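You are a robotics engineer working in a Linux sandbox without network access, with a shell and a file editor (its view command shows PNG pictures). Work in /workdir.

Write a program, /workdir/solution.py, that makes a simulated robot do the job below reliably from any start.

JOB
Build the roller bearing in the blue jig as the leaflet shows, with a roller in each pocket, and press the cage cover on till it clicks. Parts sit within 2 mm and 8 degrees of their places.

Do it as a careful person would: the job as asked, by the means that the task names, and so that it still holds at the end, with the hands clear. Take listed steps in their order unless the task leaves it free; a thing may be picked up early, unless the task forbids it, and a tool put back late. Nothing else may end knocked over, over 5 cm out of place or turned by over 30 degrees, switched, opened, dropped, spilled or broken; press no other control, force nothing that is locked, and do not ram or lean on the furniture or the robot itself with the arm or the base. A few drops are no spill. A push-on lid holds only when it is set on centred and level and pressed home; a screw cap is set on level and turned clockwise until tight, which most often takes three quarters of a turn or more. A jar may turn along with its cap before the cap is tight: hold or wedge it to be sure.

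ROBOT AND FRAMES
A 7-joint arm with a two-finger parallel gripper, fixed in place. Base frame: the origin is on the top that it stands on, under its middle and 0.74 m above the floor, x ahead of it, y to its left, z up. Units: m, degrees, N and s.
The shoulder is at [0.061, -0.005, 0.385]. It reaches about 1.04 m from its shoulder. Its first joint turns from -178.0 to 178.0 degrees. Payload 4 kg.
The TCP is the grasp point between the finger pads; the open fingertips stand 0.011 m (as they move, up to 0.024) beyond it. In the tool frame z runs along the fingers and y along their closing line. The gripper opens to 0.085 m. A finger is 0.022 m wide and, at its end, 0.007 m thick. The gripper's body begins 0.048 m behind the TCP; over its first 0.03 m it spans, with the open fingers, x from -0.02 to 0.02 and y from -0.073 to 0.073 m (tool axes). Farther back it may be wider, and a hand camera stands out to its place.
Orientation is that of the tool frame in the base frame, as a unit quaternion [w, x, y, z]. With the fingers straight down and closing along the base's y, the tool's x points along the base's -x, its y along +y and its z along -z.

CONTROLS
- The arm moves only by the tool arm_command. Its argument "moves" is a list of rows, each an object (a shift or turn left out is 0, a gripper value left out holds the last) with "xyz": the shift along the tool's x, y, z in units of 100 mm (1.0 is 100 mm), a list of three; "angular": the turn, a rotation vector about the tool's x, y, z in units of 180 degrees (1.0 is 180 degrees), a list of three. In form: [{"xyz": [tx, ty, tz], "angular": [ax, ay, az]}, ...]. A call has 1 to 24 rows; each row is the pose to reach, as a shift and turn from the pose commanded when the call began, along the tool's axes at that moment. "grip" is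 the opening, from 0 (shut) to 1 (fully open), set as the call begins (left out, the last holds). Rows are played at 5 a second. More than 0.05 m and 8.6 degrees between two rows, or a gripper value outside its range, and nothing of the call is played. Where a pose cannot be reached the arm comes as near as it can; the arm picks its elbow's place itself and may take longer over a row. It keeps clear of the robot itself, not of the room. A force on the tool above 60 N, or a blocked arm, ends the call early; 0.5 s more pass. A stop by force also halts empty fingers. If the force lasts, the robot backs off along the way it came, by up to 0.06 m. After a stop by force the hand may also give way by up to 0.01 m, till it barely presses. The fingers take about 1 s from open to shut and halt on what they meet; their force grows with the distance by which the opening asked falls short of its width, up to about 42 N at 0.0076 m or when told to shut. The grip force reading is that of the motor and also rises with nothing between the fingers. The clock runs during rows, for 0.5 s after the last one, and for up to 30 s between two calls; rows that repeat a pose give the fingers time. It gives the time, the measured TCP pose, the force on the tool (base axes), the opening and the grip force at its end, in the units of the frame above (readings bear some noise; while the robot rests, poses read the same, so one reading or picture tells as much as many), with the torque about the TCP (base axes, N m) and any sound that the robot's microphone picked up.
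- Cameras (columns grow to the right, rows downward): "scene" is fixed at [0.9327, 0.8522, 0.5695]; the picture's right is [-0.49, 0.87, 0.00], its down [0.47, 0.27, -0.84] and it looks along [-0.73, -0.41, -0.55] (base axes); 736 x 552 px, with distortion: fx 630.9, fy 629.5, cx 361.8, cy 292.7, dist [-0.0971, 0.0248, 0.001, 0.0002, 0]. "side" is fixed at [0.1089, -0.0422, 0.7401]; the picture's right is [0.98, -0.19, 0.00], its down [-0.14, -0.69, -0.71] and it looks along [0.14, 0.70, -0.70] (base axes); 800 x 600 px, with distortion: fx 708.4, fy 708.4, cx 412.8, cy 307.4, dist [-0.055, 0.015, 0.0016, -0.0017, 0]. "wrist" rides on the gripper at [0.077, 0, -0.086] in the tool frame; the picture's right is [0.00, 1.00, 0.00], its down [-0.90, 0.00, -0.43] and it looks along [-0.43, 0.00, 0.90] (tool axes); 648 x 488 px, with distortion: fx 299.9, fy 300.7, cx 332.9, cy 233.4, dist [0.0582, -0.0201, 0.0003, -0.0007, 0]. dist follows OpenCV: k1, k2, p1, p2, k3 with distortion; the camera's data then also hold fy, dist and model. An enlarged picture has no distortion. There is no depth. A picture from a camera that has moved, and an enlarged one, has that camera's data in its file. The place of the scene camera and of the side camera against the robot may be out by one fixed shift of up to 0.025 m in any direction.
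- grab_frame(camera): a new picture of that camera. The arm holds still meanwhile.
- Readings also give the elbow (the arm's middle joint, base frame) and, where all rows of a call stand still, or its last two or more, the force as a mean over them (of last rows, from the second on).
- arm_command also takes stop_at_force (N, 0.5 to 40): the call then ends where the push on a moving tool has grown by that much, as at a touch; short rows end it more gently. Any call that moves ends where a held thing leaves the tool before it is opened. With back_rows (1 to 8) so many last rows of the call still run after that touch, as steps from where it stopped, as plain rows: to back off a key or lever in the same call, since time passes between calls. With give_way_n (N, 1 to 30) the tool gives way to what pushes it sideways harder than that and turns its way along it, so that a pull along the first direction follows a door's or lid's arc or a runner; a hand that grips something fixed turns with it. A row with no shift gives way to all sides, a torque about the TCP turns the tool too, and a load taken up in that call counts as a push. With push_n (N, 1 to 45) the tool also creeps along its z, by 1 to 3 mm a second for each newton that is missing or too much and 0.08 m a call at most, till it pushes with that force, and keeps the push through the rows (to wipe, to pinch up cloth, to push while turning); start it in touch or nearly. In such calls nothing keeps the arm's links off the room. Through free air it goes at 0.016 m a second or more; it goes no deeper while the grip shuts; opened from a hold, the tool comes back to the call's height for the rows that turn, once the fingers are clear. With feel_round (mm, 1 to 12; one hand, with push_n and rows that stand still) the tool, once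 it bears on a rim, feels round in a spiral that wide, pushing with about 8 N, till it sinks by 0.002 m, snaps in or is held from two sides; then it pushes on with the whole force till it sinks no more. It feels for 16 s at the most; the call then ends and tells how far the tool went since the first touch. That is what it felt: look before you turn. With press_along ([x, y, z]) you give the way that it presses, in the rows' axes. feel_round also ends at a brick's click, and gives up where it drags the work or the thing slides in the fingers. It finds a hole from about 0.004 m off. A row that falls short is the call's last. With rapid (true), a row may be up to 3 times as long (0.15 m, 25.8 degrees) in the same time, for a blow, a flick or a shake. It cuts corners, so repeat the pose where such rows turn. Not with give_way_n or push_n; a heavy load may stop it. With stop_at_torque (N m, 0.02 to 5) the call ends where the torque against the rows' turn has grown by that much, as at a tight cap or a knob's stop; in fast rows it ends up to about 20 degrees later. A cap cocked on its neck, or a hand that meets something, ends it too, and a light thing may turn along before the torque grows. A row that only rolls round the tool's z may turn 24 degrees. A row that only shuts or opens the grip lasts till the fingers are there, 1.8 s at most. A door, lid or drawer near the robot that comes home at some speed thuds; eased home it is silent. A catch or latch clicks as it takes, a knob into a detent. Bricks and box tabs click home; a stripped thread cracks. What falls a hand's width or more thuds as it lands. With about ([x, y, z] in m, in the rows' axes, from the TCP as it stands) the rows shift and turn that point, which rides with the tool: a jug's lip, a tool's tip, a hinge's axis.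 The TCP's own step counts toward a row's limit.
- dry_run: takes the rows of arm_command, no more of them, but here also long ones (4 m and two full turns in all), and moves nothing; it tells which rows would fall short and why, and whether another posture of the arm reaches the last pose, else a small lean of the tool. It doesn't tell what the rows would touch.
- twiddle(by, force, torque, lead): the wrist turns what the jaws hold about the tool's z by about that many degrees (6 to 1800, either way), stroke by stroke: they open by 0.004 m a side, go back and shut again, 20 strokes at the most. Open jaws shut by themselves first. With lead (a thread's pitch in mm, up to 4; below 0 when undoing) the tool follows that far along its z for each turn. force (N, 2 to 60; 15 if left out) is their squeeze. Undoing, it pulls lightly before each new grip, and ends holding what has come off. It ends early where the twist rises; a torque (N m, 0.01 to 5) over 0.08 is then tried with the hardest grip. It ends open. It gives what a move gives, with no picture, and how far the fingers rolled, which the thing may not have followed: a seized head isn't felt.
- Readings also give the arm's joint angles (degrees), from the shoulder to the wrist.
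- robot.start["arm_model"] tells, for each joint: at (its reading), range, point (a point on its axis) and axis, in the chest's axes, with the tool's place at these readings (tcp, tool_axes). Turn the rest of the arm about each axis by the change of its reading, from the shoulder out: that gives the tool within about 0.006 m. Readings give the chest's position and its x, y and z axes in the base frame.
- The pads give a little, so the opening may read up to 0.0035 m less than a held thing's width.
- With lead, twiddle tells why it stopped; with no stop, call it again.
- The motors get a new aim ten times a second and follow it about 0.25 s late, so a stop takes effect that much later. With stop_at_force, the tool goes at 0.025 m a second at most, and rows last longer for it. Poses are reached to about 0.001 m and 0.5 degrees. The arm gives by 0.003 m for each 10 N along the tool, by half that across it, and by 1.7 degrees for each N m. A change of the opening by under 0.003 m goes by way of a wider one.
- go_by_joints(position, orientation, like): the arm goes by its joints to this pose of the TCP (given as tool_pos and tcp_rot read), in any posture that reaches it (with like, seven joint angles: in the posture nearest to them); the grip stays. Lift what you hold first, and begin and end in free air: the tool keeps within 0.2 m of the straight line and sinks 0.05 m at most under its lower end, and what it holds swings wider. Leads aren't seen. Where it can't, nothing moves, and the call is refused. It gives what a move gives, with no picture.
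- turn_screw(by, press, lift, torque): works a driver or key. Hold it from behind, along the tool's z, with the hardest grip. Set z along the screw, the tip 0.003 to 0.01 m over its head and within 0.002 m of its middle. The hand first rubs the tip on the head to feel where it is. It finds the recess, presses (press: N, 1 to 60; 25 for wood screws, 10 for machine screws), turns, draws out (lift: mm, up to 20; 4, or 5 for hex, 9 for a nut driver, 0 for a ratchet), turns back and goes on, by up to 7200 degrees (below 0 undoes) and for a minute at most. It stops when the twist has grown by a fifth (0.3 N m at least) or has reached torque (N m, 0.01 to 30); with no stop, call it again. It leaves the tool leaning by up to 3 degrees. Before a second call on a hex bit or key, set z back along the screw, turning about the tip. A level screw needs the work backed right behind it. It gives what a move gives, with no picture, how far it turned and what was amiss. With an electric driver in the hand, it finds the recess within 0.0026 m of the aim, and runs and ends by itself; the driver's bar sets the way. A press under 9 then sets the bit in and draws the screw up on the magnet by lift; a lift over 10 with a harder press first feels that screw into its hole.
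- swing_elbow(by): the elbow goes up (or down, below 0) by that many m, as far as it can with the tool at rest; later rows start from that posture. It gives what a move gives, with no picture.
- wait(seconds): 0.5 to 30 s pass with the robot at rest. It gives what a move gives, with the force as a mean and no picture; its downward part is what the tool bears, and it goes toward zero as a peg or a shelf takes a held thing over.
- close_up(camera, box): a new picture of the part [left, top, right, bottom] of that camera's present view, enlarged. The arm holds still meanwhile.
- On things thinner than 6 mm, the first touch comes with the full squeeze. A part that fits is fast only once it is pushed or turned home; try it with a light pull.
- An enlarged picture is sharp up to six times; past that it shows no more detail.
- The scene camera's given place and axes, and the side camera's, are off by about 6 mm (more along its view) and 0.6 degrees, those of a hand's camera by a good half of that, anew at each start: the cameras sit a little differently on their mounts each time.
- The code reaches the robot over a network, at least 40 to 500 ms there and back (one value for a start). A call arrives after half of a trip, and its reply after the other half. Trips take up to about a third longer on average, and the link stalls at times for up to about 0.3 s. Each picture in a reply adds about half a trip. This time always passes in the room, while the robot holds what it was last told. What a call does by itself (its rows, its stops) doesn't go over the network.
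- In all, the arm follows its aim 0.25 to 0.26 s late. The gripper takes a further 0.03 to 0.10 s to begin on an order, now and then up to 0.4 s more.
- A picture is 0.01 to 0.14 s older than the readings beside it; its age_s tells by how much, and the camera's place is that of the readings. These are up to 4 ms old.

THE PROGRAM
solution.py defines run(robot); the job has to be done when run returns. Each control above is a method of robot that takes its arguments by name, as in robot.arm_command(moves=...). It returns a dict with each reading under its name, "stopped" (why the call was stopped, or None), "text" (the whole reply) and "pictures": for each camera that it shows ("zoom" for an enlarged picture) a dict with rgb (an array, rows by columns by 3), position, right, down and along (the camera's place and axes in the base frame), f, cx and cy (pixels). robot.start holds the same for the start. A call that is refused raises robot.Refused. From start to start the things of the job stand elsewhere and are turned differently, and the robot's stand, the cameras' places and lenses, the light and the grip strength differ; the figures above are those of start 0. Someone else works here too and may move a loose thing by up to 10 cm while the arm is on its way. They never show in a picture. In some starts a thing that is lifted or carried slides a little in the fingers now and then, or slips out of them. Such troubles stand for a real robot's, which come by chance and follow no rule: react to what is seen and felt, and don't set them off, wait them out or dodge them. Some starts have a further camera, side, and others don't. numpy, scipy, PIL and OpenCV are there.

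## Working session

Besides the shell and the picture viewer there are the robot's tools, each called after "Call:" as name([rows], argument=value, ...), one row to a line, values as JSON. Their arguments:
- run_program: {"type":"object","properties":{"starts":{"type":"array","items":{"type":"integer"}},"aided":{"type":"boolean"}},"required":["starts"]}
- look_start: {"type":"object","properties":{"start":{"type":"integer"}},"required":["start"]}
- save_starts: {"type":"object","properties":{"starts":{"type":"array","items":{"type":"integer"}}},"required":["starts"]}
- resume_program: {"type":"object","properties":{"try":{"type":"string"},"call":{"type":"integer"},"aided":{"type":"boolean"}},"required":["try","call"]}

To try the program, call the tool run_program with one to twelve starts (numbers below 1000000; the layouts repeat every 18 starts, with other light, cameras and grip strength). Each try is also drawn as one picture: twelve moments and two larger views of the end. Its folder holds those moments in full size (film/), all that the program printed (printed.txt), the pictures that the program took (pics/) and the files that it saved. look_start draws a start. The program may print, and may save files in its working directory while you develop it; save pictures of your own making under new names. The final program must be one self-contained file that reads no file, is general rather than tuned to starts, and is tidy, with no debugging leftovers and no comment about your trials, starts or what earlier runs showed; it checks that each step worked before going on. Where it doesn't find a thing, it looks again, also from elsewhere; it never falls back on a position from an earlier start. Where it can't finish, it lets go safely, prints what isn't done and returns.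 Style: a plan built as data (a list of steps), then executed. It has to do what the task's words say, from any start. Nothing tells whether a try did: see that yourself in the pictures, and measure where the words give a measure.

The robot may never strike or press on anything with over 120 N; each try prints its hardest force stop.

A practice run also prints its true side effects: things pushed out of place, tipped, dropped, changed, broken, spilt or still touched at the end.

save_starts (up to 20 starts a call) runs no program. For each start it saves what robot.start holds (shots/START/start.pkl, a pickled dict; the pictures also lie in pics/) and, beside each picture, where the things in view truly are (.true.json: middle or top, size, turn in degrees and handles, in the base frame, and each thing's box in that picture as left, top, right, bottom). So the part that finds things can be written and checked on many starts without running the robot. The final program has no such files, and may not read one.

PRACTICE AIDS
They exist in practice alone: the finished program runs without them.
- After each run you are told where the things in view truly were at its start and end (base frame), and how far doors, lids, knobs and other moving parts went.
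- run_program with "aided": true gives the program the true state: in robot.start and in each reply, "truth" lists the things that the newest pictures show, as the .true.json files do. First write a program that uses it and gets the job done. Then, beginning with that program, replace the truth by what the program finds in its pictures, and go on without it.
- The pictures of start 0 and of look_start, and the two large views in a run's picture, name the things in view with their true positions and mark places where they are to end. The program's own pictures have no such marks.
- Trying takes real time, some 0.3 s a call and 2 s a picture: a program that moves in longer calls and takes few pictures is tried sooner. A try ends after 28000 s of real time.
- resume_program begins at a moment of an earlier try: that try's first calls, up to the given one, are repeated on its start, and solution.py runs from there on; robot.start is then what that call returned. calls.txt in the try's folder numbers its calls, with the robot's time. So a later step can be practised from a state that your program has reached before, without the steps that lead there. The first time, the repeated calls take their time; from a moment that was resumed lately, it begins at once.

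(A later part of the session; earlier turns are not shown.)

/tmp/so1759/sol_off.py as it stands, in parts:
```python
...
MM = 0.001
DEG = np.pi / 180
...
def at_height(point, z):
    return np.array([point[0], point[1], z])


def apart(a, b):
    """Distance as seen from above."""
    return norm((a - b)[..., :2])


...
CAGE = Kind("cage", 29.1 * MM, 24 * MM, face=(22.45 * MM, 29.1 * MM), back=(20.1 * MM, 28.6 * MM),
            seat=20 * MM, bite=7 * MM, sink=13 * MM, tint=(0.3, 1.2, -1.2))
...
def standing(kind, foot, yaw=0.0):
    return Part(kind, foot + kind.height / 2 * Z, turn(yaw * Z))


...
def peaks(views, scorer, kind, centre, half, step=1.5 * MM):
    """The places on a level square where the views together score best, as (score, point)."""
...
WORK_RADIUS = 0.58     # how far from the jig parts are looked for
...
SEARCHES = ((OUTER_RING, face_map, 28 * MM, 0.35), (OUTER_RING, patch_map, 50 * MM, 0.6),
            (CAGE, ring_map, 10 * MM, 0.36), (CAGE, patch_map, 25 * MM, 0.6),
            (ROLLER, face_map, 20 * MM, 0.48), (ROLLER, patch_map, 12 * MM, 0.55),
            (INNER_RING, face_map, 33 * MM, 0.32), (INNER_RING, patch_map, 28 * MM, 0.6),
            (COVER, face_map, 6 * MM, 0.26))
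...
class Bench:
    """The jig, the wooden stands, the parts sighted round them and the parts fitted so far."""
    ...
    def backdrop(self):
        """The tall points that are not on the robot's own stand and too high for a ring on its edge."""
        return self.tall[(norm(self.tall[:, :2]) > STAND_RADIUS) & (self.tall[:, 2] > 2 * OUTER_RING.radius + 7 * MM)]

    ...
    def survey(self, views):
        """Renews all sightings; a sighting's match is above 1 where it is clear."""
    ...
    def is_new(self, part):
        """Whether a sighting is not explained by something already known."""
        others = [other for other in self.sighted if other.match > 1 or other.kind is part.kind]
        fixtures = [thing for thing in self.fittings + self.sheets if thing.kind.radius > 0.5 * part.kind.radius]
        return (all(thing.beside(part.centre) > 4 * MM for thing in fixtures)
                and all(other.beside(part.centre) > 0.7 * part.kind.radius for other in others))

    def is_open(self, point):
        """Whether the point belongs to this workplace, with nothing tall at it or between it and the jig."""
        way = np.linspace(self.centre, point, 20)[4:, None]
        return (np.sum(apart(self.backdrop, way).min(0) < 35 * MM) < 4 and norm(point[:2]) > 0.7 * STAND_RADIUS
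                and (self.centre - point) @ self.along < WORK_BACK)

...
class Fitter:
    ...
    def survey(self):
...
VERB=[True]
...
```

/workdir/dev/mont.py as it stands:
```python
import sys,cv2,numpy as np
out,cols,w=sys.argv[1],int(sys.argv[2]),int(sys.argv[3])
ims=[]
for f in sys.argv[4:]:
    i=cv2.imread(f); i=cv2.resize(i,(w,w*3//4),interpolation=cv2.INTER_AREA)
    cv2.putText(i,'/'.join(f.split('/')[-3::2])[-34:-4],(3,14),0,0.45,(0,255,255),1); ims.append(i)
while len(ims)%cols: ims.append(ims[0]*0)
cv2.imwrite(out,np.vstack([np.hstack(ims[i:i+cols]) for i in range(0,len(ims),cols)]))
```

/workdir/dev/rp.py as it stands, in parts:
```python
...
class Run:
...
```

```bash
cd /workdir; cmp solution.py dev/final_038.txt && echo same; wc -l solution.py dev/*.py; ls runs | tail -15; cat dev/d_bench.py
```

```text
same
  1709 solution.py
   405 dev/a_core.py
   411 dev/b_parts.py
   101 dev/c_jig.py
     7 dev/calls.py
   307 dev/d_bench.py
    31 dev/e1.py
    36 dev/e2.py
    40 dev/e3.py
   519 dev/e_task.py
     2 dev/ed.py
    14 dev/lastv.py
    19 dev/ld.py
    47 dev/lib0.py
     8 dev/mont.py
    23 dev/near.py
    32 dev/off.py
    16 dev/rp.py
     8 dev/stat.py
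    23 dev/t1011.py
    13 dev/t1032.py
    11 dev/t1035.py
    14 dev/t1044.py
    11 dev/t76.py
    24 dev/tcam.py
    15 dev/tfix.py
    26 dev/tlook.py
    72 dev/tmark.py
    24 dev/tst.py
    13 dev/tsv.py
    24 dev/twb.py
    15 dev/twr.py
    58 dev/z_dev.py
  4078 total
037_start1043
037_start1044
037_start1045
038_start1048
038_start1049
038_start1050
038_start1051
038_start1052
038_start1053
038_start1054
038_start1055
038_start1056
038_start1057
038_start1061
038_start1062

# ---------------------------------------------------------------- what is where on the bench

WORK_RADIUS = 0.58     # how far from the jig parts are looked for
WORK_BACK = 0.38       # the same on the robot's side, where the next workplace begins
STAND_RADIUS = 0.22    # how far the robot's own stand reaches
# How each kind is looked for: the map, the height at which it is read, and the score of a clear sighting.
SEARCHES = ((OUTER_RING, face_map, 28 * MM, 0.35), (OUTER_RING, patch_map, 50 * MM, 0.6),
            (CAGE, ring_map, 10 * MM, 0.36), (CAGE, patch_map, 25 * MM, 0.6),
            (ROLLER, face_map, 20 * MM, 0.48), (ROLLER, patch_map, 12 * MM, 0.55),
            (INNER_RING, face_map, 33 * MM, 0.32), (INNER_RING, patch_map, 28 * MM, 0.6),
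            (COVER, face_map, 6 * MM, 0.26))


def tall_points(views):
    """Points on whatever stands higher than the parts, such as the leaflet."""
    sift, matcher = cv2.SIFT_create(contrastThreshold=0.015), cv2.BFMatcher()
    features = []
    for view in views:
        grey = cv2.cvtColor(view.rgb.astype(np.uint8), cv2.COLOR_RGB2GRAY)
        keys, codes = sift.detectAndCompute(grey, (view.valid > 0.99).astype(np.uint8))
        if len(keys) > 2:
            features.append((view.position, view.rays(np.array([key.pt for key in keys])), codes))
    points = [np.empty((0, 3))]
    for (eye, rays, codes), (other_eye, other_rays, other_codes) in combinations(features, 2):
        base = other_eye - eye
        if norm(base) > 0.15:
            continue
        pairs = np.array([(best.queryIdx, best.trainIdx) for best, second in matcher.knnMatch(codes, other_codes, 2)
                          if best.distance < 0.85 * second.distance], int).reshape(-1, 2)
        a, b = rays[pairs[:, 0]], other_rays[pairs[:, 1]]
        across = np.cross(a, b)
        depth = np.sum(np.cross(base, b) * across, 1) / np.maximum(norm(across) ** 2, 1e-9)
        good = (np.abs(unit(across) @ base) < 1.5 * MM) & (norm(across) > 0.08) & (depth > 0.1) & (depth < 0.9)
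        points.append((eye + depth[:, None] * a)[good])
    points = np.vstack(points)
    points = points[(points[:, 2] > 68 * MM) & (points[:, 2] < 0.3)]
    points = np.unique(np.round(points / (6 * MM)), axis=0) * 6 * MM
    return points[cKDTree(points).query_ball_point(points, 35 * MM, return_length=True) > 3]


def leaning_sheets(points):
    """The ground under the leaning sheet on which most of the points lie, as a list of one flat thing or none."""
    if len(points) < 30:
        return []
    a, b, c = np.random.default_rng(0).choice(points, (3, 300))
    normals = unit(np.cross(b - a, c - a))
    near = (np.abs(points @ normals.T - np.sum(a * normals, 1)) < 6 * MM) & (np.abs(normals[:, 2]) > 0.2)
    sheet = points[near[:, near.sum(0).argmax()]]
    if len(sheet) < 30:
        return []
    middle = sheet.mean(0)
    normal = np.linalg.svd(sheet - middle, full_matrices=False)[2][2]
    normal *= np.sign(normal[2])
    axes = turn(bearing_of(normal) * Z)
    low, high = np.percentile((sheet - middle) @ axes, (1, 99), axis=0) + [[-60 * MM], [60 * MM]]
    high[0] = middle[2] * normal[2] / max(norm(normal[:2]), 0.7)
    kind = Kind("leaflet", apart(high, low) / 2, 4 * MM, sides=tuple((high - low)[:2]))
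    return [standing(kind, at_height(middle + axes @ (low + high) / 2, 0.0), bearing_of(normal))]


def find_slab(views, kind, centre, half, step=2 * MM):
    """The best match for a pale rectangular thing that lies on the bench."""
    grid = level_grid(at_height(centre, kind.height), half + kind.radius, step).astype(np.float32)
    field, count = 0, 0.5
    for view in views:
        colours, seen = view.sample(grid)
        field, count = field + edge_field(colours, kind) * seen, count + seen
    field = field / count
    near = apart(grid, centre) <= half
    offsets, normals, _ = face_edges(kind)
    found = []
    for yaw in np.arange(0, 180, 2.5) * DEG:
        score = correlate(field, offsets @ turn(-yaw * Z), (normals @ turn(-yaw * Z)).T, step) * near
        foot = at_height(grid.reshape(-1, 3)[score.argmax()], 0.0).astype(float)
        found.append(replace(standing(kind, foot, yaw), match=score.max()))
    best = max(found, key=lambda slab: slab.match)
    return replace(refine(views, best, (2, 2, 0, 0, 0, 2), windows=(4, 3, 2)), match=best.match)


def surface(thing):
    """Points all over a thing."""
    kind = thing.kind
    heights = np.arange(kind.height, 0, -4 * MM)[:, None, None] * Z
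    if kind.sides:
        x, y = (np.linspace(-side / 2, side / 2, int(side / (3 * MM)) + 2) for side in kind.sides)
        top = x[:, None, None] * X + y[None, :, None] * Y
        rim = np.vstack([top[0], top[-1], top[:, 0], top[:, -1]])
        top = top[::2, ::2]
    else:
        rim = kind.radius * spokes(int(kind.radius / (0.5 * MM)) + 6)
        bore = min(kind.face, default=0.0)
        top = np.arange(bore - CHAMFER, kind.radius, 5 * MM)[:, None, None] * unit(rim[::2])
    return thing.place(np.vstack([(rim + heights).reshape(-1, 3), top.reshape(-1, 3) + kind.height * Z]))


class Bench:
    """The jig, the wooden stands, the parts sighted round them and the parts fitted so far."""

    def __init__(self, jig):
        self.jig = jig
        self.centre = jig.foot
        self.yaw = bearing_of(jig.axes[:, 0])
        self.along = jig.axes[:, 0] * np.copysign(1, jig.axes[:, 0] @ self.centre)   # away from the robot
        self.fittings = [standing(NEST, self.centre)]
        self.fittings += [standing(BOLT, at_height(jig.place(mark), 0.0)) for mark in JIG_MARKS[1:]]
        self.stands, self.sheets, self.sighted, self.fitted = [], [], [], []
        self.cage = standing(CAGE, at_height(self.centre, CAGE.seat), self.yaw)
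        self.surveys = []            # the tall points seen in each survey
        self.tall = np.empty((0, 3))
        self.ground = [self.centre]  # places where the bench is known to be

    @property
    def middle(self):
        return np.mean([thing.centre for thing in [self.jig, *self.stands[:1]]], 0)

    @property
    def top(self):
        """The height of the highest thing in the jig."""
        return max(thing.centre[2] + thing.half_height for thing in self.fittings + self.fitted)

    @property
    def backdrop(self):
        """The tall points that are not on the robot's own stand and too high for a ring on its edge."""
        return self.tall[(norm(self.tall[:, :2]) > STAND_RADIUS) & (self.tall[:, 2] > 2 * OUTER_RING.radius + 7 * MM)]

    def seat(self, kind, pocket=0):
        """The part as it sits in the finished bearing."""
        offset = PITCH_RADIUS * (kind is ROLLER) * heading(pocket * POCKET_ANGLE)
        return standing(kind, self.jig.place(offset + kind.seat * Z), self.yaw)

    def displaced(self, seat):
        """The seat where it is at present: a roller's goes with the cage, which may be a little off."""
        if seat.kind is not ROLLER:
            return seat
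        offset = at_height(seat.centre - self.centre, 0.0) @ self.jig.axes
        return replace(seat, centre=at_height(self.cage.place(offset), seat.centre[2]))

    def is_filled(self, seat):
        return any(part.kind is seat.kind and apart(part.centre, seat.centre) < MM for part in self.fitted)

    def survey(self, views):
        """Renews all sightings; a sighting's match is above 1 where it is clear."""
        tall = tall_points(views)
        self.surveys.append(tall[self.jig.beside(tall) > 70 * MM])
        self.tall = np.vstack(self.surveys[-2:])
        self.sheets = leaning_sheets(self.backdrop[apart(self.backdrop, self.centre) < 0.5])
        for view, point in product(views, self.backdrop):
            if view.pixel_size(point) > 0.2 * MM:
                view.hide(point + 20 * MM * spokes(8) @ view.axes.T)
        board = find_slab(views, BOARD, self.centre, WORK_RADIUS)
        known = [stand.centre for stand in self.stands if stand.kind is BLOCK]
        self.stands = [board] if board.match > 0.35 else []
        covers = peaks(views, face_map, COVER, at_height(self.centre, RIB.height + COVER.height), WORK_RADIUS)
        blocks = [find_slab(views, BLOCK, point, 15 * MM) for point in known + [point for _, point in covers[:5]]]
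        block = max(blocks, key=lambda slab: slab.match, default=None)
        debug("board", board.centre / MM, bearing_of(board.axes[:, 0]) / DEG, board.match, [(round(b.match, 2), b.centre[:2] / MM, round(bearing_of(b.axes[:, 0]) / DEG)) for b in blocks[:2]], len(self.tall))
        if block and block.match > 0.22:
            ribs = [standing(RIB, block.place(side * 15 * MM * X), bearing_of(block.axes[:, 0])) for side in (-1, 1)]
            self.stands += [block, *ribs]
        sightings = []
        for (kind, scorer, height, clear), support in product(SEARCHES, [None, self.jig, *self.stands]):
            middle, half, level = ((support.centre, support.kind.radius + kind.radius, support.kind.height)
                                   if support else (self.centre, WORK_RADIUS, 0.0))
            for score, point in peaks(views, scorer, kind, at_height(middle, level + height), half)[:25]:
                if score > 0.35 * clear and (support is None or support.beside(point) < 0.5 * kind.radius):
                    sightings.append(replace(standing(kind, at_height(point, level)), match=score / clear))
        self.sighted = []
        for part in sorted(sightings, key=lambda part: -part.match - (part.kind is CAGE and part.match > 1)):
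            if self.is_new(part) and self.is_open(part.centre):
                self.sighted.append(part)
        self.ground += [part.centre for part in self.sighted if part.match > 1.2] + [s.centre for s in self.stands]
        self.sighted = [part for part in self.sighted if apart(np.array(self.ground), part.centre).min() < 0.25]

    def is_new(self, part):
        """Whether a sighting is not explained by something already known."""
        others = [other for other in self.sighted if other.match > 1 or other.kind is part.kind]
        fixtures = [thing for thing in self.fittings + self.sheets if thing.kind.radius > 0.5 * part.kind.radius]
        return (all(thing.beside(part.centre) > 4 * MM for thing in fixtures)
                and all(other.beside(part.centre) > 0.7 * part.kind.radius for other in others))

    def is_open(self, point):
        """Whether the point belongs to this workplace, with nothing tall at it or between it and the jig."""
        way = np.linspace(self.centre, point, 20)[4:, None]
        return (np.sum(apart(self.backdrop, way).min(0) < 35 * MM) < 4 and norm(point[:2]) > 0.7 * STAND_RADIUS
                and (self.centre - point) @ self.along < WORK_BACK)

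    def account_for(self, part):
        """Drops the sightings and tall points that this part explains."""
        self.sighted = [other for other in self.sighted if part.beside(other.centre) > 0]
        self.tall = self.tall[norm(self.tall - part.centre) > 1.2 * part.kind.radius]

    def confined(self, point):
        """The point, drawn in from the bench's long sides, where a wall may stand."""
        across = self.jig.axes[:, 1]
        aside = (point - self.centre) @ across
        return point - (aside - np.clip(aside, -0.27, 0.27)) * across

    def levels(self, point, reach):
        """The heights on which a thing within reach of the point could stand."""
        return sorted({0.0} | {s.kind.height for s in [self.jig, *self.stands] if s.beside(point) < reach})

    def settled(self, part):
        """The part, brought exactly onto the level on which it seems to rest."""
        gaps = np.array(self.levels(part.centre, part.kind.radius)) + part.half_height - part.centre[2]
        return replace(part, centre=part.centre + min(gaps, key=abs) * Z) if min(abs(gaps)) < 1.5 * MM else part

    def obstacles(self, point, radius):
        """Points on the low things round the point, thinned out with the distance."""
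        things = [self.jig, *self.fittings, *self.stands, *self.sheets, *self.fitted]
        things += [part for part in self.sighted if part.match > 1]
        points = np.vstack([surface(thing) for thing in things])
        distance = apart(points, point)
        return points[(distance < radius + 25 * MM) | ((distance < 0.22) & (np.arange(len(points)) % 4 == 0))]

    def room(self, obstacles, position, axes, width):
        """How far the hand at this pose stays off the obstacles; zero near the bench, its far side or anything tall."""
        def distance(points, boxes):
            local = (points - position) @ axes
            outside = np.maximum(boxes[:, :1] - local, local - boxes[:, 1:])
            return norm(np.maximum(outside, 0)).min(initial=1.0)

        boxes = np.vstack([hand_boxes(width)[:2], hand_boxes(min(width + GAP, FULL_OPENING))])
        wrist = position + boxes[-1, 0, 2] * axes[:, 2]
        if (lowest_point(boxes, position, axes) < 0 or lowest_point(boxes[6:], position, axes) < 8 * MM
                or abs((wrist - self.centre) @ self.jig.axes[:, 1]) > 0.38 or distance(self.tall, boxes) < 25 * MM):
            return 0.0
        # The hand comes down under a force guard, so it needs less room below than at its sides.
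        return distance(obstacles - 2.5 * MM * Z, boxes) if distance(obstacles, boxes) > 0.4 * MM else 0.0

    def clearings(self):
        """Spots round the jig and between the things seen on the bench, each with the room round it."""
        ends = np.vstack([self.ground, self.centre + 0.16 * spokes(8)]) * [1, 1, 0]
        spots = np.vstack([np.linspace(end, ends, 13).reshape(-1, 3) for end in ends])
        spots = np.unique(np.round(spots / (15 * MM)), axis=0) * 15 * MM
        things = [self.jig, *self.stands, *self.sheets, *(part for part in self.sighted if part.match > 0.8)]
        return spots, np.min([thing.beside(spots) for thing in things], 0)


# ---------------------------------------------------------------- grips

STEEP_TILTS = np.array([46, 50, 54, -37, -40, -44]) * DEG


@dataclass
class Grip:
    """A way to take a part, with the fingers closing level."""
    cost: float
    width: float
    yaw: float
    tilt: float
    low: float     # height of the fingers' lowest corner over the part's middle
    ahead: float   # how far that corner lies beyond the part's middle, the way the fingers point

    def pose(self, part):
        axes = tool_axes(self.yaw, self.tilt)
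        way = 1 if self.tilt >= 0 else -1
        corner = part.centre + self.low * Z + way * self.ahead * heading(self.yaw)
        return corner - axes @ [-way * FINGER_HALF_WIDTH, 0, fingertip(self.width)], axes


def pad_middle(tilt, height):
    """How far beyond its lowest corner the middle of a tilted pad lies, at this height over that corner."""
    slope = max(np.tan(abs(tilt)), 1e-6)
    return (min(height / slope, 2 * FINGER_HALF_WIDTH / np.cos(tilt) - height * slope) - height * slope) / 2


def righting_grips(part):
    """Grips of a lying part, tilted so far and so near one end that it can be swung upright and set down."""
    kind, along = part.kind, bearing_of(part.axis)
    for yaw, tilt in product((along, along + np.pi), STEEP_TILTS):
        # Where its far end dips, the whole grip is tipped along with the part.
        dip = -np.sign(tilt) * np.arctan(part.axis[2] / (part.axis @ heading(yaw)))
        if dip < abs(tilt) and not (kind.back and tilt * heading(yaw) @ part.axis > 0):
            depth = max(kind.height / 2 - 2 * MM, 8 * MM) - 2 * FINGER_HALF_WIDTH * np.cos(tilt)
            ahead, _, low = turn(dip * Y) @ [min(depth, 0), 0, -min(kind.radius - 0.8 * MM, 13 * MM)]
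            cost = abs(wrap(tilt - 50 * DEG, 90 * DEG)) - dip
            yield Grip(cost, 2 * kind.radius, yaw, tilt - np.sign(tilt) * dip, low, ahead)


def grips(part):
    """All ways to take the part; those that need no second grip cost least."""
    kind, width = part.kind, 2 * part.kind.radius
    tilts = np.arange(-45, 56, 5) * DEG
    offsets = np.array([0, -2.5, 2.5, -5, 5, -7, 7] if kind is ROLLER else [0]) * MM
    if part.lying:
        yield from righting_grips(part)
        deep, shallow = -min(kind.radius - 0.8 * MM, 13 * MM), abs(part.axis[2]) * kind.height / 2 - 2.5 * MM
        quarters = range(4) if abs(part.axis[2]) < 0.15 else (0, 2)
        for quarter, tilt, offset in product(quarters, tilts, offsets):
            for extra, low in ((6, deep), (12, shallow)):
                # A ring that is taken by its ends is held at its upper wall.
                low = max(low, kind.radius - 20 * MM) if quarter % 2 else low
                yield Grip(extra + abs(tilt) + abs(offset) / (5 * MM), kind.height if quarter % 2 else width,
                           bearing_of(part.axis) + quarter * 90 * DEG, tilt, low, offset - pad_middle(tilt, abs(low)))
        return
    yaws = np.arange(0, 2 * np.pi, POCKET_ANGLE if kind is CAGE and not part.inverted else 7.5 * DEG)
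    for yaw, tilt, offset in product(yaws + bearing_of(part.axes[:, 0]), [*tilts, *STEEP_TILTS], offsets):
        askew = abs(part.axis @ heading(yaw + 90 * DEG))
        bite = min(kind.bite + 16 * MM * abs(np.sin(tilt)), max(kind.height - MM, 11 * MM)) + askew * kind.radius
        cost = 2 * (tilt != 0) + 8 * tilt ** 2 + abs(offset) / (5 * MM) + 25 * askew
        if part.inverted:
            # It is turned over in two swings, by way of lying on its side.
            cost = abs(wrap(tilt - 50 * DEG, 90 * DEG)) + 25 * askew if tilt in STEEP_TILTS else cost + 6
        for extra, depth in ((0, bite), (3, min(0.6 * bite, kind.height - 0.9 * MM))):
            behind = min(pad_middle(tilt, 0.7 * depth), 0.2 * depth / max(np.tan(abs(tilt)), 1e-6))
            yield Grip(cost + extra, width, yaw, tilt, kind.height / 2 - depth, offset - behind)
```

```bash
cd /workdir; cat dev/rp.py; cat dev/t1035.py; cat dev/tsv.py; ls runs/038_start1051; cat runs/038_start1051/printed.txt; ls runs/038_start1051/pics | head -150 | tr '\n' ' '
```

```text
# replays the pictures of a tidy run: calibrates on its jig views and returns corrected views
from off import *
import json
VERB[0]=False
class Run:
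    def __init__(s,run,centre):
        s.dir=f'/workdir/runs/{run}/pics'; s.files={int(f.split('/')[-1].split('_')[0]):f for f in glob.glob(s.dir+'/*.png') if '/000_' not in f}
        s.m0=Rotation.from_matrix(np.column_stack([[0,1,0],[-.9017,0,-.4324],[-.4324,0,.9017]])).as_matrix(); s.o0=np.array([.077,0,-.086])
        c=s.cam=HandCamera.__new__(HandCamera); c.arm=FA(); c.offset=s.o0.copy(); c.mount=s.m0.copy(); c.balance=np.ones(3,np.float32)
        N=sorted(s.files); first=[i for i in range(len(N)-9) if all('zoom' in s.files[n] for n in N[i:i+8]) and 'wrist' in s.files[N[i+8]]][0]
        s.jig=calibrate(c,[s.view(n) for n in N[first:first+8]],standing(JIG,np.array([*centre,0.]),0))
    def view(s,n,opening=.085):
        f=s.files[n]; p=json.load(open(f[:-3]+'json')); p['rgb']=cv2.imread(f)[:,:,::-1].copy()
        a=s.cam.arm; a.axes=camera_axes(p)@s.m0.T; a.position=np.array(p['position'])-a.axes@s.o0; a.opening=opening
        return s.cam.placed(p)
    def views(s,*ns): return [s.view(n) for n in ns]
from rp import *
r=Run('034_start1035',(.35,-.183)); b=Bench(r.jig); print(b.centre/MM,b.yaw/DEG)
for pair in [(222,225),(268,271),(312,315),(363,366),(454,457)]:
    views=r.views(*pair); foot=at_height(b.centre,CAGE.seat)
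    cage=measure(views,slide(views,[standing(CAGE,foot,b.yaw+by*DEG) for by in range(-21,22,3)],3*MM),FREE)
    print(pair,(cage.centre-b.centre)/MM,wrap(bearing_of(cage.axes[:,0])-b.yaw,POCKET_ANGLE)/DEG,cage.match)
    for k in (4,5,6):
        seat=b.seat(ROLLER,k); p=vetted(views,measure(views,slide(views,[seat],6*MM),FREE)); print('   ',k,(p.centre-seat.centre)/MM,round(p.match,2))
views=r.views(460,463,467)
for v,k in product(views,(4,5,6)): v.hide(b.seat(ROLLER,k).place(ROLLER.height*Z+7.5*MM*spokes(16)))
p=recognise(views,ROLLER,[at_height(b.centre,l) for l in np.arange(.024,.0515,.003)],.0525); print((p.centre-b.centre)/MM,p.axis,p.match)
import sys,time; sys.path.insert(0,'/workdir/dev')
from off import *
VERB[0]=False
def surveys(run):
    V=[v for v in load(run) if v.get('kind')=='survey']
    for i in range(0,len(V)-15,16): yield V[i:i+16]
if __name__=='__main__':
  for arg in sys.argv[1:]:
    run,*ix=arg.split(':'); b=None
    for i,S in enumerate(surveys(run)):
        if str(i) not in (ix or ['0']): continue
        b=b or Bench(standing(JIG,*S[0]['jig'])); b.survey([mk(v) for v in S])
        print(run,i,[s.kind.name[:3] for s in b.stands[:2]],'rollers',[round(float(p.match),2) for p in b.sighted if p.kind is ROLLER][6:9],[(p.kind.name[:6],round(float(p.match),2),*(p.foot/MM).round().astype(int).tolist()) for p in b.sighted if p.kind is not ROLLER][:8])
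calls.txt
film
film.png
pics
printed.txt
solution.py
set the cage in the outer ring: no cage was found
set the cage in the outer ring: no cage was found
set the cage in the outer ring: no cage was found
set the cage in the outer ring: no cage was found
set the cage in the outer ring: no cage was found
set the cage in the outer ring: no cage was found
set the cage in the outer ring: no cage was found
set the cage in the outer ring: no cage was found
Not done: set the cage in the outer ring; put a roller in pocket 1; put a roller in pocket 2; put a roller in pocket 3; put a roller in pocket 4; put a roller in pocket 5; put a roller in pocket 6; put a roller in pocket 7; put a roller in pocket 8; set the inner ring between the rollers; lay the cover on the cage; press the cover on till it clicks
000_scene.json 000_scene.png 000_side.json 000_side.png 000_wrist.json 000_wrist.png 008_wrist.json 008_wrist.png 009_zoom.json 009_zoom.png 012_zoom.json 012_zoom.png 016_zoom.json 016_zoom.png 020_zoom.json 020_zoom.png 023_zoom.json 023_zoom.png 027_zoom.json 027_zoom.png 031_zoom.json 031_zoom.png 034_zoom.json 034_zoom.png 038_zoom.json 038_zoom.png 043_wrist.json 043_wrist.png 047_wrist.json 047_wrist.png 052_wrist.json 052_wrist.png 056_wrist.json 056_wrist.png 060_wrist.json 060_wrist.png 063_wrist.json 063_wrist.png 067_wrist.json 067_wrist.png 070_wrist.json 070_wrist.png 074_wrist.json 074_wrist.png 079_wrist.json 079_wrist.png 083_wrist.json 083_wrist.png 087_wrist.json 087_wrist.png 091_wrist.json 091_wrist.png 094_wrist.json 094_wrist.png 098_wrist.json 098_wrist.png 101_wrist.json 101_wrist.png 109_zoom.json 109_zoom.png 112_zoom.json 112_zoom.png 117_zoom.json 117_zoom.png 120_zoom.json 120_zoom.png 127_zoom.json 127_zoom.png 144_zoom.json 144_zoom.png 147_zoom.json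 147_zoom.png 151_zoom.json 151_zoom.png 154_zoom.json 154_zoom.png 158_zoom.json 158_zoom.png 161_zoom.json 161_zoom.png 165_zoom.json 165_zoom.png 168_zoom.json 168_zoom.png 172_wrist.json 172_wrist.png 175_wrist.json 175_wrist.png 179_wrist.json 179_wrist.png 182_wrist.json 182_wrist.png 186_wrist.json 186_wrist.png 189_wrist.json 189_wrist.png 192_wrist.json 192_wrist.png 195_wrist.json 195_wrist.png 198_wrist.json 198_wrist.png 202_wrist.json 202_wrist.png 205_wrist.json 205_wrist.png 208_wrist.json 208_wrist.png 211_wrist.json 211_wrist.png 214_wrist.json 214_wrist.png 218_wrist.json 218_wrist.png 221_wrist.json 221_wrist.png 227_zoom.json 227_zoom.png 230_zoom.json 230_zoom.png 234_zoom.json 234_zoom.png 237_zoom.json 237_zoom.png 241_zoom.json 241_zoom.png 244_zoom.json 244_zoom.png 248_wrist.json 248_wrist.png 251_wrist.json 251_wrist.png 254_wrist.json 254_wrist.png 257_wrist.json 257_wrist.png 260_wrist.json 260_wrist.png 263_wrist.json 263_wrist.png 266_wrist.json 266_wrist.png 270_wrist.json 270_wrist.png 273_wrist.json 273_wrist.png 276_wrist.json 276_wrist.png 279_wrist.json 279_wrist.png 
```

```bash
cd /workdir/dev; cat > t1051.py <<'E'
from rp import *
r=Run('038_start1051',(.45,-.233)); b=Bench(r.jig); print(b.centre/MM,b.yaw/DEG, b.along)
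ns=[43,47,52,56,60,63,67,70,74,79,83,87,91,94,98,101]
views=r.views(*ns)
VERB[0]=True
b.survey(views)
T=np.array([.209,-.221,.012])
print('stands',[(s.kind.name,(s.centre/MM).round()) for s in b.stands]); print('sheets',[(s.centre/MM,s.kind.sides) for s in b.sheets])
for p in b.sighted[:30]: print(p.kind.name,(p.foot/MM).round(),round(float(p.match),2))
print('open',b.is_open(T),'new',b.is_new(standing(CAGE,at_height(T,0))))
way=np.linspace(b.centre,T,20)[4:,None]
print(np.sum(apart(b.backdrop,way).min(0)<35*MM), (b.backdrop[apart(b.backdrop,way).min(0)<35*MM]/MM).round())
for kind,scorer,height,clear in SEARCHES[2:4]:
    print(scorer.__name__,[(round(float(s/clear),2),(p/MM).round().tolist()) for s,p in peaks(views,scorer,kind,at_height(b.centre,height),WORK_RADIUS)[:8]])
E
python3 t1051.py; python3 mont.py /tmp/m1051.png 4 480 $(for n in 043 047 052 056 060 063 067 070 074 079 083 087 091 094 098 101; do echo ../runs/038_start1051/pics/${n}_wrist.png; done)
```

```text
[ 451.09 -233.67    0.  ] -0.04503416742895802 [ 1. -0.  0.]
board [ 661.31 -238.53    8.  ] -0.2561165559486673 0.7637028 [(np.float32(0.68), array([ 849.77, -304.93]), 30), (np.float32(0.25), array([677.05,  98.54]), 13)] 189
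stands [('drilled board', array([ 661., -239.,    8.])), ('ribbed block', array([ 850., -305.,    3.])), ('rib of the block', array([ 837., -312.,    7.])), ('rib of the block', array([ 863., -297.,    7.]))]
sheets [(array([487.58, 125.98,   2.  ]), (np.float64(0.2007143178124387), np.float64(0.507765083688755)))]
cage cover [ 851. -305.    6.] 2.41
outer ring [370. -91.   0.] 2.22
inner ring [ 301. -255.    0.] 2.18
roller [ 456. -165.    0.] 1.58
roller [ 532. -114.    0.] 1.56
roller [ 624. -151.    0.] 1.53
roller [ 793. -145.    0.] 1.48
roller [ 645. -109.    0.] 1.46
roller [ 559. -310.    0.] 1.42
roller [ 564. -346.    0.] 1.4
roller [ 624. -340.    0.] 1.39
roller [ 208. -247.    0.] 1.0
roller [ 225. -202.    0.] 0.99
roller [ 207. -196.    0.] 0.96
roller [ 228. -238.    0.] 0.95
roller [ 190. -240.    0.] 0.88
roller [ 181. -222.    0.] 0.88
roller [ 834. -340.    0.] 0.83
roller [ 189. -202.    0.] 0.82
cage [ 213. -222.    0.] 0.68
cage cover [ 391. -274.    0.] 0.58
roller [ 856. -270.    6.] 0.57
roller [ 866. -263.    6.] 0.53
roller [ 192. -214.    0.] 0.53
roller [ 819. -293.   14.] 0.51
cage cover [ 511. -273.    0.] 0.5
cage cover [ 190. -214.    0.] 0.49
cage cover [ 393. -195.    0.] 0.47
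roller [ 499. -181.    8.] 0.47
cage cover [ 556. -210.    0.] 0.44
open True new False
0 []
ring_map [(0.68, [213.0, -222.0, 10.0]), (0.66, [885.0, 149.0, 10.0]), (0.59, [922.0, 147.0, 10.0]), (0.56, [615.0, 98.0, 10.0]), (0.56, [684.0, 110.0, 10.0]), (0.52, [832.0, 132.0, 10.0]), (0.42, [516.0, -189.0, 10.0]), (0.4, [388.0, -276.0, 10.0])]
patch_map [(0.88, [898.0, 110.0, 25.0]), (0.88, [450.0, -232.0, 25.0]), (0.66, [592.0, 99.0, 25.0]), (0.43, [883.0, 252.0, 25.0]), (0.4, [657.0, 108.0, 25.0]), (0.37, [805.0, 131.0, 25.0]), (0.31, [814.0, 233.0, 25.0]), (0.3, [87.0, 137.0, 25.0])]
```

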